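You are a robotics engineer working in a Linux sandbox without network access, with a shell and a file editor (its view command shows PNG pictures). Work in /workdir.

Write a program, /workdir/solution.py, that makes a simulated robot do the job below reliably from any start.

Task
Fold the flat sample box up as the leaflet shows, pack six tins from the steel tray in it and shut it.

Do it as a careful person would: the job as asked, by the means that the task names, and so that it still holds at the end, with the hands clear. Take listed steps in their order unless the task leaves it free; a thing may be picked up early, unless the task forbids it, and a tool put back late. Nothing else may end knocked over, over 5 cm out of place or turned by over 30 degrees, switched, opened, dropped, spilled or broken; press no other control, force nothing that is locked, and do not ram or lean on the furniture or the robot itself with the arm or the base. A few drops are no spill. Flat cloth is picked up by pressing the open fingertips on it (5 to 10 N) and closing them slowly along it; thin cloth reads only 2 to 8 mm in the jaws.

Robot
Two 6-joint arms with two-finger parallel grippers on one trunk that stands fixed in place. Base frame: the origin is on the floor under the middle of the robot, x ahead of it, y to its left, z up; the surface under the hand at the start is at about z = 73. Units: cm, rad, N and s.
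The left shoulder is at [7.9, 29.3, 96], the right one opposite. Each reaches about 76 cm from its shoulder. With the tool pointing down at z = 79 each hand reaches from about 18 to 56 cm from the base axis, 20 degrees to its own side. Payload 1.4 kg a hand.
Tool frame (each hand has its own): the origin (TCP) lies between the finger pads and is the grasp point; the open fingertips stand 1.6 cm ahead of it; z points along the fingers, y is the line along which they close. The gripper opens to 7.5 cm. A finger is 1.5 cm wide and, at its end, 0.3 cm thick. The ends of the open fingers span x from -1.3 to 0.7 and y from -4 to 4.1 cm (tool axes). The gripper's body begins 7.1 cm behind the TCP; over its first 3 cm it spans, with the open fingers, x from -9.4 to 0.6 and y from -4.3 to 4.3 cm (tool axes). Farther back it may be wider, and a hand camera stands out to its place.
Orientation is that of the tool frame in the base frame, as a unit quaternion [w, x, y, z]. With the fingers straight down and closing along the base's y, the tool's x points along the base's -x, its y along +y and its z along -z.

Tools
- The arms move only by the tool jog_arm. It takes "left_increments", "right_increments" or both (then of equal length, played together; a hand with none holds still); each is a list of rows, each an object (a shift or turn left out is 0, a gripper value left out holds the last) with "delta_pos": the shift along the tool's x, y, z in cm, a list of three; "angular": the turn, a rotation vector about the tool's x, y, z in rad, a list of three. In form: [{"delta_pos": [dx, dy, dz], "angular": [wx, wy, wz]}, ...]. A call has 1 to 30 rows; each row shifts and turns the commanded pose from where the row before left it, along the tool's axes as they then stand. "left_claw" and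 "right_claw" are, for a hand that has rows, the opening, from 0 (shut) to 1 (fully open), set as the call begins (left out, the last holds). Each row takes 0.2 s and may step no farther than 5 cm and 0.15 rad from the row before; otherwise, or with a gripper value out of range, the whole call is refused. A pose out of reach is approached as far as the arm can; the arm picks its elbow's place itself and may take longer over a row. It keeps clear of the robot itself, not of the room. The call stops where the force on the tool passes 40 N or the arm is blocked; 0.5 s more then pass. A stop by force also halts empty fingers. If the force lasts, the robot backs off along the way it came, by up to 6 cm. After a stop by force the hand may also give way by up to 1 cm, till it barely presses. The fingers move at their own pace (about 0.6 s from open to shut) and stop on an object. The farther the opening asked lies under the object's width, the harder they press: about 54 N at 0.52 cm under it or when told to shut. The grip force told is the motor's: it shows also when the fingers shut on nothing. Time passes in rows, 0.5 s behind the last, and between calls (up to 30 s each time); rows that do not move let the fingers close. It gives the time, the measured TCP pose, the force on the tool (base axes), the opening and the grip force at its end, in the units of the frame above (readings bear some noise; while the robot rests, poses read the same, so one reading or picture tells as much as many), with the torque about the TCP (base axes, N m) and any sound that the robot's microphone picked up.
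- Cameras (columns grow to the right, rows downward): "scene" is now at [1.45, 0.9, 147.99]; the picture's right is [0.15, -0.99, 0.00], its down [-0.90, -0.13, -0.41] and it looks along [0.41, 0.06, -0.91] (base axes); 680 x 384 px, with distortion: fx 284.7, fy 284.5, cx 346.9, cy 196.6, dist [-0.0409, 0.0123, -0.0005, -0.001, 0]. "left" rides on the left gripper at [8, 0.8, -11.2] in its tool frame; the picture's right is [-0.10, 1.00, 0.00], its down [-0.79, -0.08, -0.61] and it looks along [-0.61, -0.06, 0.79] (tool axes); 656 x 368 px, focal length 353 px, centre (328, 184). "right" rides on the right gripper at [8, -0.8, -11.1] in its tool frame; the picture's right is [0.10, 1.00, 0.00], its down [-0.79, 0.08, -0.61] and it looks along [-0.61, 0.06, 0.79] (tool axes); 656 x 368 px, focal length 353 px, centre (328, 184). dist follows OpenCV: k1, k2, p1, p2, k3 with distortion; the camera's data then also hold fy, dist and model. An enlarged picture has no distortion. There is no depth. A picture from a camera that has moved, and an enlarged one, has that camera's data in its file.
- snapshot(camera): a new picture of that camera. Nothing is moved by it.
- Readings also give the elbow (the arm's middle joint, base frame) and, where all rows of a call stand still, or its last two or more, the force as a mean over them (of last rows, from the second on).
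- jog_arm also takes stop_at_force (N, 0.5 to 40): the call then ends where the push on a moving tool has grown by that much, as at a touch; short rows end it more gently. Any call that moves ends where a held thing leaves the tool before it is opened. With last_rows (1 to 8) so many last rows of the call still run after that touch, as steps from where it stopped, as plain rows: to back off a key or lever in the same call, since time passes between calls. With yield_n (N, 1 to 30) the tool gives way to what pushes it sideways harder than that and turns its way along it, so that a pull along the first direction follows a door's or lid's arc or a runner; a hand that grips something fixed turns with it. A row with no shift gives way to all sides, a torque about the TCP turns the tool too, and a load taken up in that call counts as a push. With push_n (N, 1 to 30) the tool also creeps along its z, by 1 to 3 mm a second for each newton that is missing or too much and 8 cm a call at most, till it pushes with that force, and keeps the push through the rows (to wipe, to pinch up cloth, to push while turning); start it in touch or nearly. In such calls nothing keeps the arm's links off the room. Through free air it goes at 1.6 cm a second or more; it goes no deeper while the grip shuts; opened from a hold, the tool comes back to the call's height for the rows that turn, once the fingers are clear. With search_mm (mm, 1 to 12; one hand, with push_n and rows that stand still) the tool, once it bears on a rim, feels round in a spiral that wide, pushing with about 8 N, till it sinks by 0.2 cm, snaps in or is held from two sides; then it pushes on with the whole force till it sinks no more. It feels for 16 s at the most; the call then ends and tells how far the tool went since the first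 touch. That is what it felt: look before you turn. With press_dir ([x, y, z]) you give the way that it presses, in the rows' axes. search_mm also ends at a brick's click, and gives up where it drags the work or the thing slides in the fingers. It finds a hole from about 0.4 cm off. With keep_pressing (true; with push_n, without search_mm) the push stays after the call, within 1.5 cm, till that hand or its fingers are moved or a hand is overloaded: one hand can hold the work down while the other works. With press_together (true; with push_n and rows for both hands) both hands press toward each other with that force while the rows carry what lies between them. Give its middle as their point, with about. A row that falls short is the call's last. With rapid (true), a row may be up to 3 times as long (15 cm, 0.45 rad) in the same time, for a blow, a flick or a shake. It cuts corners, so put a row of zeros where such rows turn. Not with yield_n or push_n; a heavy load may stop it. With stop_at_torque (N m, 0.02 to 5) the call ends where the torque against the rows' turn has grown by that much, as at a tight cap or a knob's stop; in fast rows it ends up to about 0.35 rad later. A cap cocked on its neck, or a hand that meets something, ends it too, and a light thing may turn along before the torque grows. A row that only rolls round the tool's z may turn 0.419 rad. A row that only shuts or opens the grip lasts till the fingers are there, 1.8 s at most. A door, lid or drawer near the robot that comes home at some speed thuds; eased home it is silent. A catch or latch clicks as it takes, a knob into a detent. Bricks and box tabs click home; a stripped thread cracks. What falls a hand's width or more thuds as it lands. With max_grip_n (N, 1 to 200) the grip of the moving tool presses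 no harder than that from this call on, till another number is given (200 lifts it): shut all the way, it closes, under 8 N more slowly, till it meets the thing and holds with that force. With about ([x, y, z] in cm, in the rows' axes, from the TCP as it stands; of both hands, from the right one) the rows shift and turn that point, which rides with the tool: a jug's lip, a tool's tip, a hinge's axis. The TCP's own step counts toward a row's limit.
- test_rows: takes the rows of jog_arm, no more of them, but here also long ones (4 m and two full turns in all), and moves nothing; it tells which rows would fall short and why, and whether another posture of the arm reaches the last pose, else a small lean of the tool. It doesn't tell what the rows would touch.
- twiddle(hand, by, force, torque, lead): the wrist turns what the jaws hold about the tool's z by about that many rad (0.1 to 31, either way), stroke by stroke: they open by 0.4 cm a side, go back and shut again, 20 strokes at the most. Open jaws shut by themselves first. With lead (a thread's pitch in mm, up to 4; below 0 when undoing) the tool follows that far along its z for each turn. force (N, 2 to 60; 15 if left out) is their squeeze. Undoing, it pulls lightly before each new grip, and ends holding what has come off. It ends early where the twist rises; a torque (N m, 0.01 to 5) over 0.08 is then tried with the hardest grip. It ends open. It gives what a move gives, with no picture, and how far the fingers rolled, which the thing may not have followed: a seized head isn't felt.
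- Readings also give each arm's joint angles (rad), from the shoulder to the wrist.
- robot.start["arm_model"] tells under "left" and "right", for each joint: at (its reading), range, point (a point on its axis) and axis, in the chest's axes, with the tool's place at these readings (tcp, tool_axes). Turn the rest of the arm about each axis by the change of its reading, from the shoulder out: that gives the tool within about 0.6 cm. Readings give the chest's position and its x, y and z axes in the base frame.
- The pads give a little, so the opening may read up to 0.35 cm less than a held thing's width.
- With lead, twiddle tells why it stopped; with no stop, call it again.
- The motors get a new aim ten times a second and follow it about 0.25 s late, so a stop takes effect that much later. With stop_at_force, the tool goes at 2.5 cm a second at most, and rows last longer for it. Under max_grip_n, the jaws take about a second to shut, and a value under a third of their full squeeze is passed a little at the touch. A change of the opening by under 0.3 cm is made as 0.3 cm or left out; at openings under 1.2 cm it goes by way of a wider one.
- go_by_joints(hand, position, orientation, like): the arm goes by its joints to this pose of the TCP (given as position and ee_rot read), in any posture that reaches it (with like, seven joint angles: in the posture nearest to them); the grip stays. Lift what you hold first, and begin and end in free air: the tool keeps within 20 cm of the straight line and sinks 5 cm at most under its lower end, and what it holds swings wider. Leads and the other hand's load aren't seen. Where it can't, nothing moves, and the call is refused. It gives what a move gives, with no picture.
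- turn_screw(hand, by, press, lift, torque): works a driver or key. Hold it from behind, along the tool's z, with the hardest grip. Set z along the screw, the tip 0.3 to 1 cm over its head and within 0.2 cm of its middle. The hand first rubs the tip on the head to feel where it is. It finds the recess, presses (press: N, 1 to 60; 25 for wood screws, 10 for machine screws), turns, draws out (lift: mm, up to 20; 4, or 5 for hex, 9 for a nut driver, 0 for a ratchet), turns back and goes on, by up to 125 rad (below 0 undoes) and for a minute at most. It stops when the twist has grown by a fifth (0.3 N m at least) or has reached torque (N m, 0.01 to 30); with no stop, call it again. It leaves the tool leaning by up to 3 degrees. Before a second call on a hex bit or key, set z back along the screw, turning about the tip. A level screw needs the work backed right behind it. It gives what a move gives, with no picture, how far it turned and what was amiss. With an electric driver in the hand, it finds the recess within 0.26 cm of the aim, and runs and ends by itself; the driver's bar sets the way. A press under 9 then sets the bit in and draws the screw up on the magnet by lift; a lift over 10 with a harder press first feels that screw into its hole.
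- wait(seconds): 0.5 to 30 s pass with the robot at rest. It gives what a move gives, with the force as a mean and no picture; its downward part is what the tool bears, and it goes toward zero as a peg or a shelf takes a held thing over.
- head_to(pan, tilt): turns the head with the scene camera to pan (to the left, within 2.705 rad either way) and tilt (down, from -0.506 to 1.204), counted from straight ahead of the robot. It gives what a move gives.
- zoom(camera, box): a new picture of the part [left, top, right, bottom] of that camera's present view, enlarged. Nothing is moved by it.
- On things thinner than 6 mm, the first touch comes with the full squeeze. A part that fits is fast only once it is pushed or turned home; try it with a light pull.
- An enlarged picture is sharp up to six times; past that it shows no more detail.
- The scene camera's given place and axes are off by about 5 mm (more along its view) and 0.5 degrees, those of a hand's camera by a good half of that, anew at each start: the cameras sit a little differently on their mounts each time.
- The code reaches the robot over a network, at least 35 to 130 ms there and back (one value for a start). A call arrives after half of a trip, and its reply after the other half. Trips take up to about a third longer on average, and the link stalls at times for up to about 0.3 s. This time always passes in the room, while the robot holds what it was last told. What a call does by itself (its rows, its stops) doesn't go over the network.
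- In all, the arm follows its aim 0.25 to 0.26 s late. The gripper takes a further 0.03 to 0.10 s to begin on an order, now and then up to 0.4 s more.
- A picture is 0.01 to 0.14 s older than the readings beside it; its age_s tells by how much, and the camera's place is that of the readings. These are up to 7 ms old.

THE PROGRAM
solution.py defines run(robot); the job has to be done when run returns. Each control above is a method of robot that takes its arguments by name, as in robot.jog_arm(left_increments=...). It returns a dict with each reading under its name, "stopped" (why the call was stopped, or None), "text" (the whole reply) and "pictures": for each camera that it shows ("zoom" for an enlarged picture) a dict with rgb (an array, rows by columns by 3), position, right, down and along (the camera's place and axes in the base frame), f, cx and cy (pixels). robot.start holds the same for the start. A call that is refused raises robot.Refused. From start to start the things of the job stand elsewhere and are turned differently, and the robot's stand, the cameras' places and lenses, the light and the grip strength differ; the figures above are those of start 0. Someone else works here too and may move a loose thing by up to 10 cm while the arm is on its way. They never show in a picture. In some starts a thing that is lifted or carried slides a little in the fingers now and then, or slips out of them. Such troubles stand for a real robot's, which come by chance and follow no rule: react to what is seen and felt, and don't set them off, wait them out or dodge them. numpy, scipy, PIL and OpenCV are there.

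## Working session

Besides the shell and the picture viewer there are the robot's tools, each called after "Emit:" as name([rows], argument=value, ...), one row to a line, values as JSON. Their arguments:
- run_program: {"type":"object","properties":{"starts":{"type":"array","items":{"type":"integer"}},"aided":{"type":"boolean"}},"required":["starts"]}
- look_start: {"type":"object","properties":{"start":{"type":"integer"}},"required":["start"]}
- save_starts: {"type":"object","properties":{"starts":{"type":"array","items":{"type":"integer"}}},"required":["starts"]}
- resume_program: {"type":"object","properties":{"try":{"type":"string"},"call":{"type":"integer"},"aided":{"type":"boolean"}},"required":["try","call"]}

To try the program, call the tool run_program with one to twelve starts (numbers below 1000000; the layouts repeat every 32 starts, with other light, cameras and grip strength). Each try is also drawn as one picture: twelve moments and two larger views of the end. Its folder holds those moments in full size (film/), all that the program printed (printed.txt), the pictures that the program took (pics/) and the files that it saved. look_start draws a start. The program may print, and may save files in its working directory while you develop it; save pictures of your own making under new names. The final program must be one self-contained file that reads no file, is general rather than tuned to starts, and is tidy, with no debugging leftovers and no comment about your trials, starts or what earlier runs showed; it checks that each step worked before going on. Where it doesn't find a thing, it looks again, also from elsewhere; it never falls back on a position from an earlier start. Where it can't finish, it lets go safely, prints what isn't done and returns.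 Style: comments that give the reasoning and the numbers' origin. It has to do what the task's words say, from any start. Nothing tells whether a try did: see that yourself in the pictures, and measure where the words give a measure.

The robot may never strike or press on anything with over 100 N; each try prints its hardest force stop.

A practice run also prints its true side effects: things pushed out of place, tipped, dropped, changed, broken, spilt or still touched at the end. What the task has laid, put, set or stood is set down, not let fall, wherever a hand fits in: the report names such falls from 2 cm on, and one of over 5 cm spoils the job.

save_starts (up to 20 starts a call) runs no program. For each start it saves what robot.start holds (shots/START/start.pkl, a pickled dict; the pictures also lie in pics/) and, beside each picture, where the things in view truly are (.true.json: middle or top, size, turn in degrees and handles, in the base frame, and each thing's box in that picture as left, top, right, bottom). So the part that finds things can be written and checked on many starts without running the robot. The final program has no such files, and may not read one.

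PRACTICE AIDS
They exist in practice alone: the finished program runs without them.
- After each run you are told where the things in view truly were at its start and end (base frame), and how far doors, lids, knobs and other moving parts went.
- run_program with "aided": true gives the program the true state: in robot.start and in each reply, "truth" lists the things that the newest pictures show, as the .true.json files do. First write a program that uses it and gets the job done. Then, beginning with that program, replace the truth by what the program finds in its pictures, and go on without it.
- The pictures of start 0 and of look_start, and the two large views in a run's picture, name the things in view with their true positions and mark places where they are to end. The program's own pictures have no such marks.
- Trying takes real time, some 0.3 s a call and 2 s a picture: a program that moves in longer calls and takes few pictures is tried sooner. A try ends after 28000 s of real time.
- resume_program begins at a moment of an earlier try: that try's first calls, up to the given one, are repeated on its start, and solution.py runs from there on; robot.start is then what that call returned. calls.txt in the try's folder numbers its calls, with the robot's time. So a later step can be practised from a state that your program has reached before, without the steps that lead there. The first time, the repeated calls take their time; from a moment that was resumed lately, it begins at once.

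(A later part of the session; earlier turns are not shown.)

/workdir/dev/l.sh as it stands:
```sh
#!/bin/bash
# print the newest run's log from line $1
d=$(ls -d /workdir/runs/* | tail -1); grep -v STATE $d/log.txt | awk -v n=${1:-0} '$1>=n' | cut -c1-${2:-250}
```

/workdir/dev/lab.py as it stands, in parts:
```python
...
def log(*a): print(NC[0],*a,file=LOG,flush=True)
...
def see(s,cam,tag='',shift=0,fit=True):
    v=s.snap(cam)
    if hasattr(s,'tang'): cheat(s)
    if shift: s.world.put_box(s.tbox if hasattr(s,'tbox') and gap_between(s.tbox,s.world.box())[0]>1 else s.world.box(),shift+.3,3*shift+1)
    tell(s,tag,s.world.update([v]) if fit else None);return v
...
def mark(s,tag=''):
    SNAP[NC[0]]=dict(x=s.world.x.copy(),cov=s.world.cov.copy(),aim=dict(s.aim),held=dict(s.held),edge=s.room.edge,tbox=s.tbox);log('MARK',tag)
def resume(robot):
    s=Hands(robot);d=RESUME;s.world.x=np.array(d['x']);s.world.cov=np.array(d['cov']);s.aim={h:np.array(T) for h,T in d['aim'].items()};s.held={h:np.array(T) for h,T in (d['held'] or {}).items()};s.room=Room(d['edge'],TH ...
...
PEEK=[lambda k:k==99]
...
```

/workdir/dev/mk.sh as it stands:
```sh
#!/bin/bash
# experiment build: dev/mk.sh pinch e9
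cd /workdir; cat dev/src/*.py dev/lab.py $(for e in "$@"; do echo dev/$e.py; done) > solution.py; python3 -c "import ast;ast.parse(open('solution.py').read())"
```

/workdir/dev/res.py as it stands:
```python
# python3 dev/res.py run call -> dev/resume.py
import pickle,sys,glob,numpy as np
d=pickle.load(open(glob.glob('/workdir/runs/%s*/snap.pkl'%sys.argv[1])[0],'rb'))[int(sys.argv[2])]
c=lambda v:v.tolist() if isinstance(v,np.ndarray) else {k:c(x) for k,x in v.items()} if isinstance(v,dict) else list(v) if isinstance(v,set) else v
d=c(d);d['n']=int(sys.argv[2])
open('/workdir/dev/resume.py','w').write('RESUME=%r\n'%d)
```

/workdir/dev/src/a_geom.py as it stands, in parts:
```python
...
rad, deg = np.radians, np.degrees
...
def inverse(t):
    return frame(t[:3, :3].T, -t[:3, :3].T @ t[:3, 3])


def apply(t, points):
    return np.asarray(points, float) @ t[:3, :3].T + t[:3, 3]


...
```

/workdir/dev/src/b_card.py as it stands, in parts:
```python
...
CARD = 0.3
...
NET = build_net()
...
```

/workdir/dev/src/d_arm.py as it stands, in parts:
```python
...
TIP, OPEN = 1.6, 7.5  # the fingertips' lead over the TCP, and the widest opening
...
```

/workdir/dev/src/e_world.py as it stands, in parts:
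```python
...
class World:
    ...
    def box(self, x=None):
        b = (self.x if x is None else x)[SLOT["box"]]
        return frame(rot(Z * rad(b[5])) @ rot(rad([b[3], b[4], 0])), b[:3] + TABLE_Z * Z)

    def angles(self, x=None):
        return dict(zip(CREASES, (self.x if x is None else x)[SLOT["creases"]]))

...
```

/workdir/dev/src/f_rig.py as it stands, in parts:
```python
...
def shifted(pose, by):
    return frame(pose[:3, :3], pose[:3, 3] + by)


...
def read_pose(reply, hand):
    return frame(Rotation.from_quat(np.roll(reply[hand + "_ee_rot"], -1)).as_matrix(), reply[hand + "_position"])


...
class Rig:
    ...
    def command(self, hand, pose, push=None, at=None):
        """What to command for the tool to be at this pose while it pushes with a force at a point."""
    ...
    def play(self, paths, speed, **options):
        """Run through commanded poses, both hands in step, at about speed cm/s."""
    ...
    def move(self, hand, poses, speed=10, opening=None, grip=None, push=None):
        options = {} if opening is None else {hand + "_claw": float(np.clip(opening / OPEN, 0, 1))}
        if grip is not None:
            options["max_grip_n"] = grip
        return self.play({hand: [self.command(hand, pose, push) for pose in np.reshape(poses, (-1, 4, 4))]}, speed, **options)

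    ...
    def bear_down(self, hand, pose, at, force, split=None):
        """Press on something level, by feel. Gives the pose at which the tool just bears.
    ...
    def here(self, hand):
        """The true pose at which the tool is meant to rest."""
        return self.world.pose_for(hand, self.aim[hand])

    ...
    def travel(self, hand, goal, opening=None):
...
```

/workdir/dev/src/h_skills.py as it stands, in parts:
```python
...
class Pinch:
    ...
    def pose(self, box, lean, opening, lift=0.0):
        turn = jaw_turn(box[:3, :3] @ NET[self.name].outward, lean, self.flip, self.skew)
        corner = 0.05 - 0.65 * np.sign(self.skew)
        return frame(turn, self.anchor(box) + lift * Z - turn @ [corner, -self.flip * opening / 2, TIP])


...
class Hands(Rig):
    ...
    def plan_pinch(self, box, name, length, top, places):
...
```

Emit:
resume_program(try="032_start10", call=376, aided=true)

```text
start 10: the program crashed; ended at 525 s after 31 calls; force stops 1, the hardest at 44 N; side effects: sample box is still touched; sample box front is still touched; sample box roll is still touched; sample box inner is still touched; picture: runs/033_start10/film.png
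truly, at the start (base frame, cm): flat sample box middle [38.3, -23.4, 73.1], turned -177.0 degrees; tin middle [41.4, 8.4, 74.5], turned 61.0 degrees; flat sample box inside top [38.3, -23.5, 73.3], turned -177.0 degrees; tin middle [51.5, 12.2, 74.5], turned 38.0 degrees; tin middle [37.7, 18.5, 74.5], turned 130.0 degrees; tin middle [48.3, 5.3, 74.5], turned 15.0 degrees; tin middle [44.6, 15.3, 74.5], turned 84.0 degrees; tin middle [34.5, 11.6, 74.5], turned 107.0 degrees; flat sample box front wall middle [37.8, -13.3, 73.1], turned to -0.0 degrees (shut 90.0, open 0.0); flat sample box wall top middle [37.7, -10.5, 73.1], turned to -0.0 degrees (shut 90.0, open 0.0); flat sample box inner wall middle [37.5, -7.7, 73.1], turned to -0.0 degrees (shut 90.0, open 0.0); flat sample box right front ear middle [25.7, -13.8, 73.1], turned to -0.0 degrees (shut 90.0, open 0.0); flat sample box right side middle [26.2, -24.0, 73.1], turned to 0.0 degrees (shut 90.0, open 0.0); flat sample box left front ear middle [49.9, -12.5, 73.1], turned to -0.0 degrees (shut 90.0, open 0.0); flat sample box left side middle [50.4, -22.8, 73.1], turned to 0.0 degrees (shut 90.0, open 0.0); flat sample box back wall middle [38.8, -33.5, 73.1], turned to -0.0 degrees (shut 90.0, open 0.0)
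truly, at the end (base frame, cm): flat sample box middle [40.0, -25.6, 73.1], turned -174.0 degrees; flat sample box inside top [40.0, -25.7, 73.3], turned -174.0 degrees; flat sample box inner wall middle [39.5, -21.4, 80.1], turned to 5.5 degrees (shut 90.0, open 0.0); flat sample box wall top middle [39.4, -19.5, 78.1], turned to 24.8 degrees (shut 90.0, open 0.0); flat sample box front wall middle [39.3, -18.6, 75.5], turned to 105.8 degrees (shut 90.0, open 0.0); flat sample box back wall middle [41.0, -35.6, 73.2], turned to 0.1 degrees (shut 90.0, open 0.0); flat sample box left back ear middle [48.9, -32.4, 76.5], turned to 80.8 degrees (shut 90.0, open 0.0); flat sample box right back ear middle [32.6, -34.1, 76.5], turned to 80.8 degrees (shut 90.0, open 0.0); flat sample box right front ear middle [30.4, -21.6, 76.1], turned to 144.9 degrees (shut 90.0, open 0.0); flat sample box left front ear middle [48.6, -19.7, 76.1], turned to 144.8 degrees (shut 90.0, open 0.0); flat sample box left side middle [50.6, -24.5, 75.4], turned to 65.1 degrees (shut 90.0, open 0.0); flat sample box right side middle [29.3, -26.6, 75.4], turned to 65.1 degrees (shut 90.0, open 0.0); flat sample box lid middle [42.0, -45.2, 73.2], turned to -0.1 degrees (shut 90.0, open 0.0); flat sample box left lid wing middle [53.0, -44.4, 73.2], turned to 0.2 degrees (shut 90.0, open 0.0); flat sample box right lid wing middle [31.0, -46.6, 73.2], turned to 0.1 degrees (shut 90.0, open 0.0); flat sample box lid flap middle [42.9, -54.3, 73.2], turned to 0.0 degrees (shut 90.0, open 0.0)
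truly, parts that move: flat sample box front wall turns from 90 (shut) to 0 (open) degrees: -0 at the start, -0.2 to 105.8 on the way, 105.8 at the end; flat sample box wall top turns from 90 (shut) to 0 (open) degrees: -0 at the start, -0 to 53 on the way, 24.8 at the end; flat sample box inner wall turns from 90 (shut) to 0 (open) degrees: -0 at the start, -0.1 to 17.9 on the way, 5.5 at the end; flat sample box right front ear turns from 90 (shut) to 0 (open) degrees: -0 at the start, -0.9 to 162.1 on the way, 144.9 at the end; flat sample box right side turns from 90 (shut) to 0 (open) degrees: 0 at the start, 0 to 86.8 on the way, 65.1 at the end; flat sample box left front ear turns from 90 (shut) to 0 (open) degrees: -0 at the start, -0 to 144.9 on the way, 144.8 at the end; flat sample box left side turns from 90 (shut) to 0 (open) degrees: 0 at the start, 0 to 72.6 on the way, 65.1 at the end; flat sample box back wall turns from 90 (shut) to 0 (open) degrees: -0 at the start, -0.1 to 2.8 on the way, 0.1 at the end
Traceback (most recent call last):
  File "solution.py", line 1355, in run
    try: main(robot,S)
         ~~~~^^^^^^^^^
  File "solution.py", line 1384, in main
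    roll(s)
    ~~~~^^^
  File "solution.py", line 1381, in roll
    poses=s.push(e,4);mark(s,'rolled');s.squeeze_front(e,poses);see(s,h,'free',0.5);mark(s,'locked')
                                       ~~~~~~~~~~~~~~~^^^^^^^^^
  File "solution.py", line 1224, in squeeze_front
    self.steer({hand: poses[k]}, 4, **{claw: push.stages[k].opening / OPEN}, max_grip_n=30)
    ~~~~~~~~~~^^^^^^^^^^^^^^^^^^^^^^^^^^^^^^^^^^^^^^^^^^^^^^^^^^^^^^^^^^^^^^^^^^^^^^^^^^^^^
  File "solution.py", line 900, in steer
    return self.play(paths, speed, **options)
           ~~~~~~~~~^^^^^^^^^^^^^^^^^^^^^^^^^
  File "solution.py", line 1310, in play
    try: return _play(s,paths,speed,**kw)
                ~~~~~^^^^^^^^^^^^^^^^^^^^
  File "solution.py", line 842, in play
    raise Trouble(reply["stopped"] or "a pose was out of reach")
<run_path>.Trouble: stopped in row 2 (left hand): the force on the tool passed its limit at 44 N (the readings are from after the stop); the commanded pose is now the measured one
```

```bash
cd /workdir; dev/l.sh 376 260
```

```text
376 PLAN roll left -1.8 0.21,-0.56,-0.80 -0.98,-0.12,-0.17 0.21,-0.27,-0.94 hold 0.5,-2.6,2.0 0.15,0.21,-0.97
377 r tip 0.4,-2.3,3.0 z 0.15,0.21,-0.97 e -0.2,-0.0,-0.4 F 4,-1,-2 M -0.02,0.09,-0.06 w 4.51 0
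378 LOOK check True 40/46 box 39.4,-25.5,-0.0,-0.0,-0.0,6.1 true 39.9,-26.0,6.0 {'rim': (23, 22.3), 'inner': (3, 2.9), 'far': (71, 70.4), 'far front ear': (66, 66.9), 'far back ear': (81, 80.9), 'near': (63, 62.1), 'near front ear': (82, 82.2), 'near back ear'
379 r tip 0.6,-2.3,1.0 z 0.15,0.21,-0.97 e -0.1,-0.0,-0.0 F -2,2,3 M -0.06,-0.00,-0.06 w 2.69 0
380 r tip 0.5,-2.4,0.5 z 0.15,0.20,-0.97 e -0.2,-0.1,0.2 F 1,-3,12 M -0.01,0.14,0.07 w 0.77 0
381 r tip 0.4,-2.7,0.2 z 0.14,0.18,-0.97 e 0.4,1.1,0.9 F 1,-1,24 M 0.08,0.13,0.07 w 0.0 0
381 MARK held
382 l tip 0.3,18.1,5.0 z 0.21,-0.55,-0.81 e 0.3,0.1,-0.1 F -4,4,2 M 0.05,-0.07,-0.01 w 0.0 42
383 LOOK check True 66/72 box 39.2,-25.4,-0.0,0.0,0.0,6.0 true 40.0,-25.5,6.0 {'rim': (23, 22.3), 'inner': (3, 2.9), 'far': (71, 70.4), 'far front ear': (67, 66.9), 'far back ear': (81, 80.8), 'near': (63, 62.1), 'near front ear': (82, 82.1), 'near back ear': 
384 l tip 0.1,18.1,0.4 z 0.21,-0.56,-0.80 e 0.2,0.1,-0.1 F -2,2,3 M 0.06,0.03,-0.00 w 0.0 41
385 l tip 0.2,15.1,2.9 z 0.21,-0.60,-0.77 e 0.0,0.6,-0.8 F -0,3,-2 M -0.02,-0.09,-0.01 w 0.0 42
386 PEEK 40.0,-25.5,6.0 {'inner': 10.2, 'rim': 39.0, 'front': 2.9, 'far back ear': 80.8, 'near back ear': 80.8, 'far': 70.4, 'far front ear': 66.9, 'near': 62.1, 'near front ear': 82.1}
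387 l tip 0.1,14.5,4.8 z 0.21,-0.56,-0.80 e 0.2,0.5,-0.9 F -1,4,-4 M -0.06,-0.04,-0.09 w 0.0 41
388 PEEK 40.0,-25.5,6.0 {'inner': 9.6, 'rim': 38.0, 'front': 14.8, 'far back ear': 80.8, 'near back ear': 80.8, 'far': 70.4, 'far front ear': 66.9, 'near front ear': 82.1, 'near': 62.1}
389 l tip -0.1,12.5,7.2 z 0.21,-0.55,-0.81 e 0.2,0.8,-0.8 F -2,5,-1 M 0.03,-0.09,-0.03 w 0.0 41
390 PEEK 40.0,-25.5,6.0 {'inner': 9.8, 'rim': 40.1, 'front': 34.1, 'far back ear': 80.8, 'near back ear': 80.8, 'far': 70.4, 'near front ear': 82.1, 'far front ear': 66.9, 'near': 62.1}
391 l tip -0.0,9.0,8.6 z 0.20,-0.55,-0.81 e 0.2,0.4,-0.3 F -5,8,1 M -0.02,-0.06,-0.04 w 0.99 0
392 PEEK 40.0,-25.5,6.0 {'inner': 10.4, 'rim': 40.9, 'front': 61.1, 'far back ear': 80.8, 'near back ear': 80.8, 'near front ear': 82.1, 'far front ear': 76.6, 'far': 68.2, 'near': 62.1}
393 l tip -0.1,6.1,8.1 z 0.21,-0.50,-0.84 e 0.2,0.1,0.3 F -4,9,2 M -0.11,-0.04,-0.05 w 1.98 0
394 PEEK 40.0,-25.5,6.0 {'inner': 11.2, 'rim': 42.6, 'front': 81.6, 'far back ear': 80.8, 'near front ear': 94.4, 'near back ear': 80.8, 'far front ear': 92.1, 'far': 67.9, 'near': 62.2}
395 l tip 0.1,4.8,6.8 z 0.20,-0.44,-0.87 e 0.3,-0.8,0.9 F -5,8,4 M -0.10,0.05,-0.08 w 3.2 1
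396 PEEK 40.0,-25.5,6.0 {'inner': 13.8, 'rim': 46.8, 'front': 91.7, 'far back ear': 80.8, 'near front ear': 114.4, 'far front ear': 110.5, 'near back ear': 80.8, 'far': 71.0, 'near': 65.5}
397 l tip 0.1,4.8,6.0 z 0.21,-0.39,-0.90 e 0.4,-2.0,2.2 F -2,4,15 M 0.23,0.14,-0.09 w 4.38 0
398 l tip 0.2,4.8,5.7 z 0.21,-0.38,-0.90 e 0.5,-3.2,3.2 F -3,3,21 M 0.38,0.05,-0.04 w 4.32 0
399 l tip 0.1,5.0,5.3 z 0.21,-0.37,-0.91 e 0.5,-4.3,3.8 F -1,-3,23 M 0.41,0.18,0.01 w 4.32 0
400 PEEK 40.0,-25.5,6.0 {'inner': 7.1, 'rim': 48.5, 'front': 101.2, 'far back ear': 80.8, 'near front ear': 131.8, 'near back ear': 80.8, 'far front ear': 130.1, 'far': 68.2, 'near': 68.5}
401 l tip -0.0,5.1,4.4 z 0.20,-0.33,-0.92 e 0.6,-5.9,4.5 F -6,2,28 M 0.38,0.16,0.10 w 4.96 0
402 l tip -0.0,5.2,4.3 z 0.21,-0.33,-0.92 e 0.7,-7.4,5.1 F -1,-10,35 M 0.69,0.30,0.17 w 4.96 0
403 l tip -0.1,5.2,4.1 z 0.21,-0.32,-0.92 e 0.7,-8.9,5.5 F -8,2,36 M 0.40,0.37,0.09 w 4.96 0
404 PEEK 40.0,-25.5,6.0 {'inner': 6.4, 'rim': 46.3, 'front': 102.9, 'far back ear': 80.8, 'near front ear': 134.3, 'near back ear': 80.8, 'far front ear': 133.2, 'far': 65.9, 'near': 66.2}
404 MARK rolled
405 l tip -0.0,5.3,4.0 z 0.20,-0.31,-0.93 e 0.7,-9.8,5.6 F -11,4,38 M 0.20,0.29,0.05 w 4.9 28
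406 PEEK 40.0,-25.5,6.0 {'inner': 6.3, 'rim': 47.0, 'front': 103.0, 'far back ear': 80.8, 'near front ear': 133.5, 'near back ear': 80.8, 'far front ear': 133.5, 'far': 65.8, 'near': 65.6}
407 TEXT ['stopped in row 2 (left hand): the force on the tool passed its limit at 44 N (the readings are from after the stop); the commanded pose is now the measured one']
407 l tip 0.2,4.0,5.7 z 0.20,-0.36,-0.91 e 0.0,0.0,0.0 F -3,7,14 M 0.20,0.18,0.05 w 5.38 0
```

```bash
cd /workdir
tail -22 runs/025_start10/log.txt | cut -c1-260; echo; grep -nE "PLAN|PEEK|free" runs/029_start10/log.txt | cut -c1-230 | tail -12; awk '$1>=183' runs/029_start10/log.txt | cut -c1-200
```

```text
54 LOOK closed, expect 122 w 4.5 None  box 35.6,-23.9,0.0,0.0,-0.0,4.4 true 36.0,-24.0,5.0 {'far': (123, 123.0)}
55 r tip 5.3,0.4,0.4 z 0.47,0.01,-0.88 e 4.7,-0.2,2.7 F -4,5,32 M -0.10,0.49,-0.18 w 3.58 4
56 LOOK roll, expect 135 w 3.8 phi 30 None  box 35.6,-23.9,0.0,0.0,-0.0,4.4 true 36.0,-24.0,5.0 {'far': (137, 137.2), 'far front ear': (-5, -4.9), 'far back ear': (-5, -4.9)}
57 r tip 5.8,0.4,0.4 z 0.44,0.02,-0.90 e 5.0,-0.2,2.6 F -2,1,24 M -0.07,-0.21,-0.09 w 3.01 4
58 LOOK roll, expect 147 w 3.3 phi 26 None  box 35.6,-23.9,0.0,0.0,-0.0,4.4 true 36.0,-24.0,5.0 {'far': (140, 140.3), 'far front ear': (-12, -11.9), 'far back ear': (-12, -11.9)}
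59 r tip 6.6,0.4,0.5 z 0.36,0.02,-0.93 e 4.8,-0.4,2.2 F -0,0,20 M -0.12,-0.37,-0.08 w 2.59 5
60 LOOK roll, expect 160 w 2.8 phi 19 None  box 35.6,-23.9,0.0,0.0,-0.0,4.4 true 36.0,-24.0,5.0 {'far': (140, 140.7), 'far front ear': (-13, -13.1), 'far back ear': (-13, -13.1)}
61 r tip 7.0,0.3,1.1 z 0.37,0.01,-0.93 e 1.6,0.2,0.7 F 2,1,-1 M 0.06,0.11,-0.04 w 2.53 1
62 r tip 8.1,0.0,2.8 z 0.27,-0.00,-0.96 e -0.0,-0.0,0.0 F -3,-0,1 M -0.05,-0.06,-0.04 w 7.49 0
63 r tip 8.2,0.0,6.9 z 0.04,-0.00,-1.00 e 0.0,0.0,-0.0 F -1,-1,-1 M -0.05,-0.04,-0.07 w 7.49 0
64 LOOK free True 47/67 box 33.5,-24.4,0.0,0.0,0.0,5.8 true 33.7,-24.5,6.0 {'far': (80, 79.7)}
64 CYCLE far a0 80 d 5.9
65 r tip 7.5,-0.0,6.7 z 0.03,-0.01,-1.00 e -0.0,0.0,-0.2 F 6,1,-1 M -0.03,0.06,0.02 w 7.49 0
66 LOOK near True 74/83 box 33.5,-24.4,0.0,0.0,-0.0,5.9 true 33.7,-24.5,6.0 {'far': (80, 79.7)}
67 r tip 7.6,-0.0,1.1 z 0.04,-0.00,-1.00 e 0.0,0.0,0.0 F 0,-1,2 M -0.00,0.05,0.01 w 7.49 0
68 r tip 7.5,0.3,0.1 z 0.03,0.02,-1.00 e -0.3,-1.0,1.0 F -0,1,28 M -0.05,1.11,-0.04 w 7.49 0
69 r tip 6.9,0.3,0.1 z 0.01,0.01,-1.00 e -0.9,-1.0,0.8 F -3,3,28 M -0.08,0.61,-0.01 w 5.95 12
70 r tip 5.7,0.3,1.1 z 0.48,0.02,-0.88 e 2.8,-0.2,1.8 F -5,3,29 M 0.01,0.82,-0.06 w 5.09 0
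71 LOOK tilted, expect 90 w 7.6 None  box 33.5,-24.4,0.0,0.0,-0.0,5.9 true 33.8,-24.5,6.0 {'far': (120, 120.2)}
72 TEXT ['stopped in row 3 (right hand): the force on the tool passed its limit at 42 N (the readings are from after the stop); the commanded pose is now the measured one']
72 r tip 6.5,0.3,1.9 z 0.55,0.01,-0.83 e 0.0,0.0,0.0 F -4,1,7 M 0.02,0.04,-0.05 w 5.12 0
72 STATE [33.487, -24.387, 0.004, 0.008, -0.004, 5.862, -0.032, 0.004, 0.007, 0.07, 0.079, 0.01, 120.2, -0.109, -0.6, 0.001, 0.067, 0.086, -0.023, 0.006, -0.502, -0.137, 0.43, -0.225, 0.206, -0.276, 0.0, 0.0, 0.0, 0.0, 0.0, 0.0, 0.0, 0.0, 0.0, 0.0, 0.0, 0.0, 0

143:132 LOOK free True 49/55 box 42.1,-23.6,-0.0,0.0,0.0,2.2 true 42.7,-24.2,2.0 {'far': (34, 33.7), 'near': (72, None)}
144:132 PLAN far ('right', 0, 1, 0, np.float64(2.8), '2,7,34,40,5,100,40,2,130')
156:144 LOOK free True 45/51 box 39.9,-24.2,-0.0,0.0,0.0,2.7 true 40.4,-24.7,2.0 {'far': (35, 35.5), 'near': (72, None)}
157:144 PLAN far ('right', 0, 1, 0, np.float64(2.8), '2,7,35,40,5,100,40,2,130')
169:156 LOOK free True 48/49 box 38.8,-24.6,-0.0,0.0,0.0,3.7 true 39.3,-25.0,4.0 {'far': (49, 48.7), 'near': (71, None)}
170:156 PLAN far ('right', 0, 1, 0, np.float64(3.6), '2,7,49,40,5,100,40,3,130')
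181:167 LOOK free True 51/51 box 38.8,-24.4,0.0,-0.0,0.0,3.8 true 39.3,-25.0,4.0 {'far': (65, 64.7), 'near': (71, 70.7), 'near back ear': (-2, None)}
182:167 PLAN far ('right', 0, 1, 0, np.float64(4.8), '2,7,65,32,7,92,32,4,122,28,3,143')
194:179 LOOK free True 49/50 box 38.5,-24.6,-0.0,0.0,-0.0,3.8 true 39.0,-25.1,4.0 {'far': (69, 69.0), 'near': (71, 70.6), 'near back ear': (-2, None)}
195:179 PLAN far ('right', 0, 1, 0, np.float64(5.1), '2,7,69,32,7,92,32,5,122,28,3,143')
208:192 LOOK free True 47/51 box 38.5,-24.6,-0.0,-0.0,-0.0,3.8 true 38.9,-25.2,4.0 {'far': (73, 72.7), 'near': (70, 70.6), 'near back ear': (-2, None)}
210:192 PLAN far back ear right -0.00,0.00,-1.00 0.07,1.00,0.00 hold -4.3,16.0,1.9 -0.00,0.00,-1.00
183 r tip 8.1,-0.0,0.5 z 0.03,0.00,-1.00 e -0.1,0.0,0.3 F -2,0,6 M -0.05,0.19,-0.03 w 7.49 0
184 r tip 8.1,0.1,0.4 z 0.03,0.01,-1.00 e -0.1,0.1,0.5 F -2,-0,11 M -0.06,0.41,-0.02 w 7.49 0
185 r tip 8.1,-0.0,0.4 z 0.03,-0.00,-1.00 e -0.3,1.0,0.9 F -1,-1,16 M 0.10,0.58,-0.02 w 7.49 0
186 r tip 6.9,0.0,1.9 z 0.51,-0.00,-0.86 e 2.9,0.9,2.3 F -1,-3,19 M -0.04,0.67,0.14 w 6.56 0
187 r tip 6.1,0.0,1.4 z 0.52,-0.00,-0.85 e 3.4,0.8,2.5 F -0,-2,19 M 0.02,0.42,0.19 w 4.45 0
188 r tip 5.9,-0.1,0.9 z 0.47,-0.00,-0.88 e 4.0,0.9,2.4 F 0,-1,15 M 0.09,-0.18,0.06 w 3.26 4
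189 LOOK peek None  box 38.5,-24.7,-0.0,0.0,-0.0,3.5 true 39.0,-25.2,4.0 {'far': (137, 137.0), 'far front ear': (-4, -4.2), 'far back ear': (-4, -4.2), 'near': (71, 70.6), 'near back ear': (-2, None)}
190 r tip 6.8,-0.0,1.4 z 0.42,-0.01,-0.91 e 1.8,0.5,1.2 F 1,0,4 M 0.03,0.01,0.05 w 4.45 0
191 r tip 8.2,0.0,6.9 z 0.07,0.00,-1.00 e -0.1,0.0,-0.2 F 0,-0,-4 M 0.03,-0.06,-0.04 w 7.46 0
192 LOOK free True 47/51 box 38.5,-24.6,-0.0,-0.0,-0.0,3.8 true 38.9,-25.2,4.0 {'far': (73, 72.7), 'near': (70, 70.6), 'near back ear': (-2, None)}
192 MARK far
192 PLAN far back ear right -0.00,0.00,-1.00 0.07,1.00,0.00 hold -4.3,16.0,1.9 -0.00,0.00,-1.00
193 TEXT ['left hand out of reach, approached as far as the arm can: row 18 (row 18: the arm would meet the other arm; short by 3.7 cm and 0.017 rad)']
193 l tip -2.2,18.5,5.1 z -0.00,0.00,-1.00 e 0.0,0.0,0.0 F 2,-3,1 M 0.03,0.07,-0.02 w 0.0 42
```

```bash
cd /workdir; cat > dev/e13.py <<'E'
def overbend(s,name,variant):
    plan=s.plan_pinch(s.world.box(),name,4.97,143,(0,));hand=plan.hand;claw=hand+'_claw';length=4.97
    log('PLAN',name,plan.hand,plan.flip,plan.skew,plan.back)
    rest=s.world.angles()[name];back=plan.back;first=2;hover=length+1.5
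    s.travel(hand,plan.pose(s.world.box(),first,OPEN,hover),OPEN);s.check(hand);box=s.world.box()
    anchor,start=plan.anchor(box),plan.pose(box,first,OPEN);out=box[:3,:3]@NET[name].outward
    s.move(hand,[shifted(start,hover*Z),shifted(start,0.6*Z)],speed=7)
    found=s.bear_down(hand,start,anchor,22)@inverse(start)
    def pressing(lean,opening,load,at=anchor): return s.command(hand,found@plan.pose(box,lean,opening),-load*Z,at)
    lean=40;lever=back*np.sin(rad(lean))
    s.play({hand:[pressing(2,back+.15,22)]*2},7,**{claw:(back-.1)/OPEN},max_grip_n=12)
    w=back*np.cos(rad(lean))+.15
    s.play({hand:[pressing(lean,w,24,anchor+1.0*out)]*2},7,**{claw:(w-.25)/OPEN},max_grip_n=20);s.peek(hand,0)
    def state(a):
        across=back+lever*np.cos(rad(a))+CARD/2*np.sin(rad(a));up=lever*np.sin(rad(a))-CARD/2*(1+np.cos(rad(a)))
        return across,up
    if variant=='A':
        for a,N in((142,15),(152,19),(162,22),(170,24)):
            ac,up=state(a);l,w=deg(np.arctan2(up,ac)),np.hypot(up,ac);V=N*abs(np.cos(rad(a)));tot=33
            s.play({hand:[pressing(l,w,tot,anchor+out*V/tot*(ac-up*np.tan(rad(180-a))))]*2},5,**{claw:(w-.15)/OPEN},max_grip_n=20);s.peek(hand,0)
    else:
        ac,up=state(142);l,w=deg(np.arctan2(up,ac)),np.hypot(up,ac)
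        s.play({hand:[pressing(l,w,28,anchor+out*0.5)]*2},5,**{claw:(w-.15)/OPEN},max_grip_n=20);s.peek(hand,0)
        for a,l,N in((150,20,20),(158,12,26),(166,4,31),(172,2,33)):
            ac,up=state(a);T=found@plan.pose(box,l,w);tip=apply(T,[0,plan.flip*w/2,TIP]);goal=apply(found,anchor+ac*out+up*Z)
            s.play({hand:[s.command(hand,shifted(T,goal-tip),-N*Z-0.15*N*out,goal)]*2},5);s.peek(hand,0)
    s.play({hand:[pressing(30,w+1.2,5)]},12,**{claw:(w+1.2)/OPEN})
    s.play({hand:[pressing(20,OPEN,5),pressing(4,OPEN,4),pressing(4,OPEN,0),s.command(hand,plan.pose(box,4,OPEN,length+1.5))]},14,**{claw:1.0})
    see(s,hand,'free',0.5);mark(s,name)
def main(robot,S):
    s=resume(robot);S.append(s);PEEK[0]=lambda k:True
    for name,v in(('far','B'),('near','A')):
        try: overbend(s,name,v)
        except Trouble as e:
            log('TROUBLE',e);s.move('right',shifted(s.here('right'),8*Z),opening=OPEN);see(s,'right','free',1)
E
python3 dev/res.py 029 192; dev/mk.sh resume e10 e13
```

```text
(no output)
```

Emit:
resume_program(try="029_start10", call=192, aided=true)

```text
start 10: the program ran to its end; ended at 267 s after 20 calls; force stops 2, the hardest at 50 N; side effects: none; picture: runs/034_start10/film.png
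truly, at the start (base frame, cm): flat sample box middle [38.3, -23.4, 73.1], turned -177.0 degrees; tin middle [41.4, 8.4, 74.5], turned 61.0 degrees; flat sample box inside top [38.3, -23.5, 73.3], turned -177.0 degrees; tin middle [51.5, 12.2, 74.5], turned 38.0 degrees; tin middle [37.7, 18.5, 74.5], turned 130.0 degrees; tin middle [48.3, 5.3, 74.5], turned 15.0 degrees; tin middle [44.6, 15.3, 74.5], turned 84.0 degrees; tin middle [34.5, 11.6, 74.5], turned 107.0 degrees; flat sample box front wall middle [37.8, -13.3, 73.1], turned to -0.0 degrees (shut 90.0, open 0.0); flat sample box wall top middle [37.7, -10.5, 73.1], turned to -0.0 degrees (shut 90.0, open 0.0); flat sample box inner wall middle [37.5, -7.7, 73.1], turned to -0.0 degrees (shut 90.0, open 0.0); flat sample box right front ear middle [25.7, -13.8, 73.1], turned to -0.0 degrees (shut 90.0, open 0.0); flat sample box right side middle [26.2, -24.0, 73.1], turned to 0.0 degrees (shut 90.0, open 0.0); flat sample box left front ear middle [49.9, -12.5, 73.1], turned to -0.0 degrees (shut 90.0, open 0.0); flat sample box left side middle [50.4, -22.8, 73.1], turned to 0.0 degrees (shut 90.0, open 0.0); flat sample box back wall middle [38.8, -33.5, 73.1], turned to -0.0 degrees (shut 90.0, open 0.0)
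truly, at the end (base frame, cm): flat sample box middle [37.2, -25.3, 73.1], turned -175.0 degrees; tin middle [41.4, 8.4, 74.5], turned 61.0 degrees; flat sample box inside top [37.2, -25.5, 73.3], turned -175.0 degrees; tin middle [51.5, 12.2, 74.5], turned 38.0 degrees; tin middle [37.7, 18.5, 74.5], turned 130.0 degrees; tin middle [48.3, 5.3, 74.5], turned 15.0 degrees; tin middle [44.6, 15.3, 74.5], turned 84.0 degrees; tin middle [34.5, 11.6, 74.5], turned 107.0 degrees; flat sample box right side middle [26.8, -26.1, 75.5], turned to 71.9 degrees (shut 90.0, open 0.0); flat sample box right back ear middle [27.6, -36.2, 75.5], turned to -1.1 degrees (shut 90.0, open 0.0); flat sample box right front ear middle [26.0, -15.9, 75.5], turned to -1.0 degrees (shut 90.0, open 0.0); flat sample box back wall middle [38.0, -35.4, 73.2], turned to 0.0 degrees (shut 90.0, open 0.0); flat sample box front wall middle [36.4, -15.2, 73.2], turned to 0.1 degrees (shut 90.0, open 0.0); flat sample box wall top middle [36.2, -12.4, 73.2], turned to -0.1 degrees (shut 90.0, open 0.0); flat sample box left side middle [47.6, -24.5, 75.5], turned to 72.6 degrees (shut 90.0, open 0.0); flat sample box inner wall middle [36.0, -9.7, 73.2], turned to -0.1 degrees (shut 90.0, open 0.0)
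truly, parts that move: flat sample box front wall turns from 90 (shut) to 0 (open) degrees: -0 at the start, -0 to 0.2 on the way, 0.1 at the end; flat sample box wall top turns from 90 (shut) to 0 (open) degrees: -0 at the start, -0.1 to -0 on the way, -0.1 at the end; flat sample box inner wall turns from 90 (shut) to 0 (open) degrees: -0 at the start, -0.1 to -0 on the way, -0.1 at the end; flat sample box right front ear turns from 90 (shut) to 0 (open) degrees: -0 at the start, -1 to -0 on the way, -1 at the end; flat sample box right side turns from 90 (shut) to 0 (open) degrees: 0 at the start, 0 to 93.3 on the way, 71.9 at the end; flat sample box left front ear turns from 90 (shut) to 0 (open) degrees: -0 at the start, -0.6 to -0 on the way, -0.6 at the end; flat sample box left side turns from 90 (shut) to 0 (open) degrees: 0 at the start, 0 to 103.9 on the way, 72.6 at the end; flat sample box back wall turns from 90 (shut) to 0 (open) degrees: -0 at the start, -0 to 0.1 on the way, 0 at the end
```

```bash
cd /workdir; dev/l.sh 192 200
```

```text
192 PLAN far right 1 0 5.414397931717345
193 r tip 8.0,-0.1,7.0 z 0.04,0.00,-1.00 e 0.1,-0.0,0.1 F -5,1,0 M -0.02,-0.01,-0.04 w 7.46 0
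194 LOOK check True 53/54 box 38.4,-24.6,-0.0,0.0,-0.0,3.7 true 38.9,-25.2,4.0 {'far': (73, 72.7), 'near': (70, 70.6), 'near back ear': (-2, None)}
195 r tip 8.0,0.1,1.1 z 0.04,0.00,-1.00 e 0.1,0.1,0.1 F -4,-1,2 M -0.01,0.07,0.02 w 7.46 0
196 r tip 8.0,0.0,0.5 z 0.03,0.00,-1.00 e 0.0,0.1,0.3 F -0,-1,5 M -0.08,0.27,-0.02 w 7.46 0
197 r tip 8.0,0.1,0.4 z 0.03,0.01,-1.00 e -0.0,0.1,0.5 F -3,-0,12 M -0.08,0.42,0.05 w 7.46 0
198 r tip 7.9,-0.1,0.3 z 0.03,-0.00,-1.00 e -0.3,1.4,1.2 F 2,0,23 M 0.09,1.08,0.04 w 7.42 0
199 r tip 7.1,-0.2,0.3 z 0.04,-0.01,-1.00 e 0.2,1.4,1.2 F -2,-0,22 M 0.02,0.63,-0.04 w 5.6 2
200 TEXT ['stopped in row 5 (right hand): the force on the tool passed its limit at 50 N (the readings are from after the stop); the commanded pose is now the measured one']
200 r tip 7.1,0.3,1.0 z 0.29,0.02,-0.96 e 0.0,0.0,0.0 F -4,-3,15 M -0.11,0.32,0.10 w 4.9 0
200 TROUBLE stopped in row 5 (right hand): the force on the tool passed its limit at 50 N (the readings are from after the stop); the commanded pose is now the measured one
201 r tip 6.2,0.2,8.0 z 0.24,0.01,-0.97 e -0.8,0.0,-1.1 F 1,-0,-3 M 0.02,-0.03,-0.01 w 7.49 0
202 LOOK free True 46/46 box 37.0,-25.0,0.0,-0.0,0.0,4.8 true 37.4,-25.4,5.0 {'far': (73, 72.7), 'near': (70, 70.6), 'near back ear': (-2, None)}
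202 PLAN near right -1 0 5.237733413603796
203 r tip -9.1,-0.3,7.0 z -0.09,-0.01,-1.00 e -0.8,-0.2,0.0 F 0,0,-0 M 0.01,-0.04,-0.00 w 7.49 0
204 LOOK check True 48/51 box 37.0,-25.0,-0.0,0.0,0.0,4.6 true 37.4,-25.4,5.0 {'far': (73, 72.7), 'near': (71, 70.6)}
205 r tip -9.4,-0.2,1.1 z -0.09,-0.02,-1.00 e -1.1,-0.1,0.0 F -1,0,2 M 0.03,0.03,0.02 w 7.49 0
206 r tip -9.4,-0.2,0.7 z -0.09,-0.01,-1.00 e -1.1,-0.1,0.3 F -2,-4,20 M -0.02,-0.65,-0.10 w 7.46 0
207 r tip -10.0,-0.5,0.6 z -0.10,-0.02,-0.99 e 0.4,1.1,0.6 F 2,3,17 M 0.03,-0.62,0.06 w 7.49 0
208 r tip -9.9,-0.5,0.6 z -0.10,-0.02,-0.99 e 0.4,1.1,0.7 F -1,1,24 M 0.09,-0.95,-0.05 w 7.49 0
209 r tip -9.0,-0.3,0.5 z -0.11,-0.01,-0.99 e -0.2,1.1,0.7 F 0,0,26 M 0.03,-0.67,-0.08 w 5.57 0
210 TEXT ['stopped in row 3 (right hand): the force on the tool passed its limit at 45 N (the readings are from after the stop); the commanded pose is now the measured one']
210 r tip -8.3,-0.0,0.9 z -0.22,0.01,-0.97 e 0.0,0.0,0.0 F 3,-3,18 M -0.13,-0.30,-0.06 w 4.32 0
210 TROUBLE stopped in row 3 (right hand): the force on the tool passed its limit at 45 N (the readings are from after the stop); the commanded pose is now the measured one
211 r tip -8.7,-0.0,8.3 z -0.23,-0.00,-0.97 e -0.3,0.0,-0.5 F -0,-0,-3 M 0.06,-0.05,-0.02 w 7.49 0
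212 LOOK free True 48/49 box 36.8,-24.9,-0.0,0.0,0.0,4.7 true 37.2,-25.3,5.0 {'far': (73, 72.6), 'near': (72, 71.9)}
```

```bash
cd /workdir; python3 - <<'E'
p='dev/e13.py';s=open(p).read()
s=s.replace("""    s.play({hand:[pressing(2,back+.15,22)]*2},7,**{claw:(back-.1)/OPEN},max_grip_n=12)
""","""    s.play({hand:[pressing(2,back+.5,22)]*2},7,**{claw:(back+.5)/OPEN},max_grip_n=12)
    s.play({hand:[pressing(l,back+.5,22) for l in (15,28,40)]},7);s.peek(hand,0)
""").replace("pressing(lean,w,24,anchor+1.0*out)","pressing(lean,w,24,anchor+0.5*out)").replace("(w-.25)/OPEN","(w-.1)/OPEN")
s=s.replace("log('TROUBLE',e);","log('TROUBLE',e);s.aim['right']=read_pose(s.last,'right');")
open(p,'w').write(s)
E
dev/mk.sh resume e10 e13
```

```text
(no output)
```

Emit:
resume_program(try="029_start10", call=192, aided=true)

```text
start 10: the program ran to its end; ended at 285 s after 43 calls; force stops 1, the hardest at 42 N; side effects: none; picture: runs/035_start10/film.png
truly, at the start (base frame, cm): flat sample box middle [38.3, -23.4, 73.1], turned -177.0 degrees; tin middle [41.4, 8.4, 74.5], turned 61.0 degrees; flat sample box inside top [38.3, -23.5, 73.3], turned -177.0 degrees; tin middle [51.5, 12.2, 74.5], turned 38.0 degrees; tin middle [37.7, 18.5, 74.5], turned 130.0 degrees; tin middle [48.3, 5.3, 74.5], turned 15.0 degrees; tin middle [44.6, 15.3, 74.5], turned 84.0 degrees; tin middle [34.5, 11.6, 74.5], turned 107.0 degrees; flat sample box front wall middle [37.8, -13.3, 73.1], turned to -0.0 degrees (shut 90.0, open 0.0); flat sample box wall top middle [37.7, -10.5, 73.1], turned to -0.0 degrees (shut 90.0, open 0.0); flat sample box inner wall middle [37.5, -7.7, 73.1], turned to -0.0 degrees (shut 90.0, open 0.0); flat sample box right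 front ear middle [25.7, -13.8, 73.1], turned to -0.0 degrees (shut 90.0, open 0.0); flat sample box right side middle [26.2, -24.0, 73.1], turned to 0.0 degrees (shut 90.0, open 0.0); flat sample box left front ear middle [49.9, -12.5, 73.1], turned to -0.0 degrees (shut 90.0, open 0.0); flat sample box left side middle [50.4, -22.8, 73.1], turned to 0.0 degrees (shut 90.0, open 0.0); flat sample box back wall middle [38.8, -33.5, 73.1], turned to -0.0 degrees (shut 90.0, open 0.0)
truly, at the end (base frame, cm): flat sample box middle [37.9, -25.8, 73.1], turned -175.0 degrees; tin middle [41.4, 8.4, 74.5], turned 61.0 degrees; flat sample box inside top [37.9, -25.9, 73.3], turned -175.0 degrees; tin middle [51.5, 12.2, 74.5], turned 38.0 degrees; tin middle [37.7, 18.5, 74.5], turned 130.0 degrees; tin middle [48.3, 5.3, 74.5], turned 15.0 degrees; tin middle [44.6, 15.3, 74.5], turned 84.0 degrees; tin middle [34.5, 11.6, 74.5], turned 107.0 degrees; flat sample box right side middle [27.8, -26.7, 75.6], turned to 78.8 degrees (shut 90.0, open 0.0); flat sample box right back ear middle [28.6, -36.7, 75.5], turned to -1.1 degrees (shut 90.0, open 0.0); flat sample box right front ear middle [26.8, -16.5, 75.5], turned to -1.0 degrees (shut 90.0, open 0.0); flat sample box back wall middle [38.8, -35.9, 73.2], turned to 0.0 degrees (shut 90.0, open 0.0); flat sample box front wall middle [36.9, -15.7, 73.2], turned to 0.1 degrees (shut 90.0, open 0.0); flat sample box wall top middle [36.7, -12.9, 73.2], turned to -0.1 degrees (shut 90.0, open 0.0); flat sample box inner wall middle [36.4, -10.2, 73.2], turned to -0.1 degrees (shut 90.0, open 0.0); flat sample box left side middle [47.6, -24.9, 75.6], turned to 86.1 degrees (shut 90.0, open 0.0)
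truly, parts that move: flat sample box front wall turns from 90 (shut) to 0 (open) degrees: -0 at the start, -0 to 0.3 on the way, 0.1 at the end; flat sample box wall top turns from 90 (shut) to 0 (open) degrees: -0 at the start, -0.1 to -0 on the way, -0.1 at the end; flat sample box inner wall turns from 90 (shut) to 0 (open) degrees: -0 at the start, -0.1 to -0 on the way, -0.1 at the end; flat sample box right front ear turns from 90 (shut) to 0 (open) degrees: -0 at the start, -9.8 to -0 on the way, -1 at the end; flat sample box right side turns from 90 (shut) to 0 (open) degrees: 0 at the start, 0 to 139 on the way, 78.8 at the end; flat sample box left front ear turns from 90 (shut) to 0 (open) degrees: -0 at the start, -30.8 to -0 on the way, -13.8 at the end; flat sample box left side turns from 90 (shut) to 0 (open) degrees: 0 at the start, 0 to 150 on the way, 86.1 at the end; flat sample box back wall turns from 90 (shut) to 0 (open) degrees: -0 at the start, -0 to 0.1 on the way, 0 at the end
```

```bash
cd /workdir; dev/l.sh 198 200
```

```text
198 r tip 7.2,-0.2,0.2 z 0.04,-0.01,-1.00 e 0.1,1.4,1.2 F -1,0,23 M 0.10,0.79,0.05 w 5.89 0
199 r tip 5.7,-0.3,1.4 z 0.61,-0.01,-0.79 e 5.4,0.8,3.9 F -0,1,22 M -0.05,0.49,-0.02 w 5.79 0
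200 PEEK 39.0,-25.2,4.0 {'far': 109.8, 'near': 70.6}
201 r tip 5.2,-0.3,1.1 z 0.62,-0.01,-0.79 e 6.5,0.8,4.5 F 2,2,20 M -0.03,0.02,-0.06 w 4.19 0
202 PEEK 39.0,-25.2,4.0 {'far': 128.8, 'near': 70.6}
203 r tip 4.7,-0.2,0.5 z 0.58,-0.01,-0.82 e 7.6,1.1,4.5 F 3,0,17 M 0.12,-0.45,0.05 w 3.26 0
204 PEEK 39.0,-25.2,4.0 {'far': 141.6, 'far front ear': -14.3, 'far back ear': -14.3, 'near': 70.6}
205 r tip 4.5,-0.2,1.0 z 0.32,-0.01,-0.95 e 6.0,0.9,2.3 F 5,-1,12 M 0.10,-0.41,0.09 w 3.33 6
206 PEEK 38.7,-25.2,4.0 {'far': 145.4, 'far front ear': -20.0, 'far back ear': -20.2, 'near': 70.6}
207 r tip 4.1,-0.2,0.8 z 0.19,-0.01,-0.98 e 6.4,1.3,1.8 F 3,-0,22 M 0.15,-0.62,0.06 w 3.33 4
208 PEEK 38.7,-25.2,4.0 {'far': 147.6, 'far front ear': -24.8, 'far back ear': -25.0, 'near': 70.6}
209 r tip 3.9,-0.2,0.8 z 0.05,-0.01,-1.00 e 5.8,1.8,1.8 F 1,0,33 M 0.13,-0.81,-0.01 w 3.3 3
210 PEEK 38.7,-25.2,4.0 {'far': 150.0, 'far front ear': -30.8, 'far back ear': -31.1, 'near': 70.6}
211 TEXT ['stopped in row 2 (right hand): the force on the tool passed its limit at 42 N (the readings are from after the stop); the commanded pose is now the measured one']
211 r tip 5.7,0.3,1.5 z 0.10,0.02,-0.99 e 0.0,0.0,0.0 F 0,-1,10 M 0.02,-0.13,0.04 w 3.26 0
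211 TROUBLE stopped in row 2 (right hand): the force on the tool passed its limit at 42 N (the readings are from after the stop); the commanded pose is now the measured one
212 r tip 4.4,0.1,8.5 z 0.03,-0.00,-1.00 e -1.3,-0.1,-1.1 F 1,-1,-3 M 0.04,-0.02,0.01 w 7.49 0
213 LOOK free True 59/61 box 36.6,-25.1,-0.0,0.0,0.0,5.1 true 37.1,-25.6,5.0 {'far': (86, 86.3), 'far front ear': (-14, -13.8), 'far back ear': (-14, -14.1), 'near': (70, 70.5), 'near back ear': (-2, 
213 PLAN near right -1 0 5.235153452191473
214 r tip -9.7,-0.2,7.0 z -0.11,-0.03,-0.99 e -1.5,-0.1,0.1 F 1,1,0 M 0.03,-0.00,-0.05 w 7.49 0
215 LOOK check True 74/78 box 36.8,-25.2,-0.0,0.0,-0.0,5.0 true 37.1,-25.6,5.0 {'far': (86, 86.3), 'far front ear': (-14, None), 'far back ear': (-14, None), 'near': (70, 70.5)}
216 r tip -10.0,-0.5,1.5 z -0.10,-0.03,-1.00 e -1.8,-0.4,0.4 F 0,0,2 M 0.01,0.03,-0.05 w 7.49 0
217 r tip -10.1,-0.5,0.8 z -0.10,-0.03,-0.99 e -1.8,-0.4,0.4 F -3,0,13 M 0.01,-0.39,-0.01 w 7.49 0
218 r tip -10.6,-0.6,0.7 z -0.12,-0.03,-0.99 e -0.2,0.9,0.9 F 2,0,19 M 0.16,-0.77,0.00 w 7.49 0
219 r tip -10.5,-0.6,0.7 z -0.12,-0.03,-0.99 e -0.2,0.9,0.9 F -1,0,22 M 0.13,-0.91,0.00 w 7.49 0
220 r tip -9.9,-0.7,0.6 z -0.13,-0.03,-0.99 e -0.8,0.9,0.9 F 0,1,24 M 0.05,-0.69,-0.11 w 5.89 0
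221 r tip -8.3,-0.6,2.0 z -0.68,-0.03,-0.73 e -6.2,0.8,3.8 F 2,-0,20 M 0.12,-0.25,-0.01 w 5.63 0
222 PEEK 37.0,-25.7,5.0 {'near': 91.1, 'far': 86.2}
223 r tip -7.7,-0.6,1.3 z -0.68,-0.03,-0.73 e -7.1,0.9,4.1 F 3,0,21 M 0.16,0.07,0.05 w 3.78 0
224 PEEK 37.0,-25.7,5.0 {'near': 115.8, 'far': 86.2}
225 r tip -7.4,-0.7,0.9 z -0.65,-0.04,-0.76 e -9.1,1.5,4.8 F 4,1,30 M 0.11,0.05,-0.11 w 3.1 0
226 PEEK 37.0,-25.7,5.0 {'near': 122.8, 'far': 86.2}
227 r tip -7.3,-0.8,0.7 z -0.60,-0.04,-0.80 e -8.9,1.5,4.3 F 4,1,32 M 0.11,0.05,-0.09 w 2.66 0
228 PEEK 37.0,-25.7,5.0 {'near': 126.2, 'far': 86.2}
229 r tip -7.3,-0.9,0.6 z -0.50,-0.04,-0.87 e -7.8,1.5,3.1 F 4,2,33 M 0.02,0.41,0.05 w 2.08 5
230 PEEK 37.0,-25.7,5.0 {'near': 138.4, 'near back ear': -7.6, 'near front ear': -7.7, 'far': 86.2}
231 r tip -7.8,-0.9,0.5 z -0.36,-0.05,-0.93 e -6.1,1.6,2.0 F 3,2,31 M -0.00,0.40,-0.02 w 1.89 6
232 PEEK 37.0,-25.7,5.0 {'near': 139.0, 'near back ear': -9.8, 'near front ear': -9.8, 'far': 86.2}
233 r tip -7.6,-0.7,1.3 z -0.56,-0.04,-0.83 e -2.6,-0.3,0.8 F -5,0,6 M 0.06,-0.14,0.08 w 3.2 0
234 r tip -9.7,-0.5,7.2 z -0.14,-0.03,-0.99 e -1.5,-0.4,0.1 F 4,-0,-2 M -0.00,-0.02,-0.02 w 7.49 0
235 LOOK free True 80/83 box 37.5,-25.3,0.0,-0.0,0.0,5.3 true 37.9,-25.8,5.0 {'far': (86, 86.1), 'far front ear': (-14, None), 'far back ear': (-14, None), 'near': (78, 78.8)}
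235 MARK near
```

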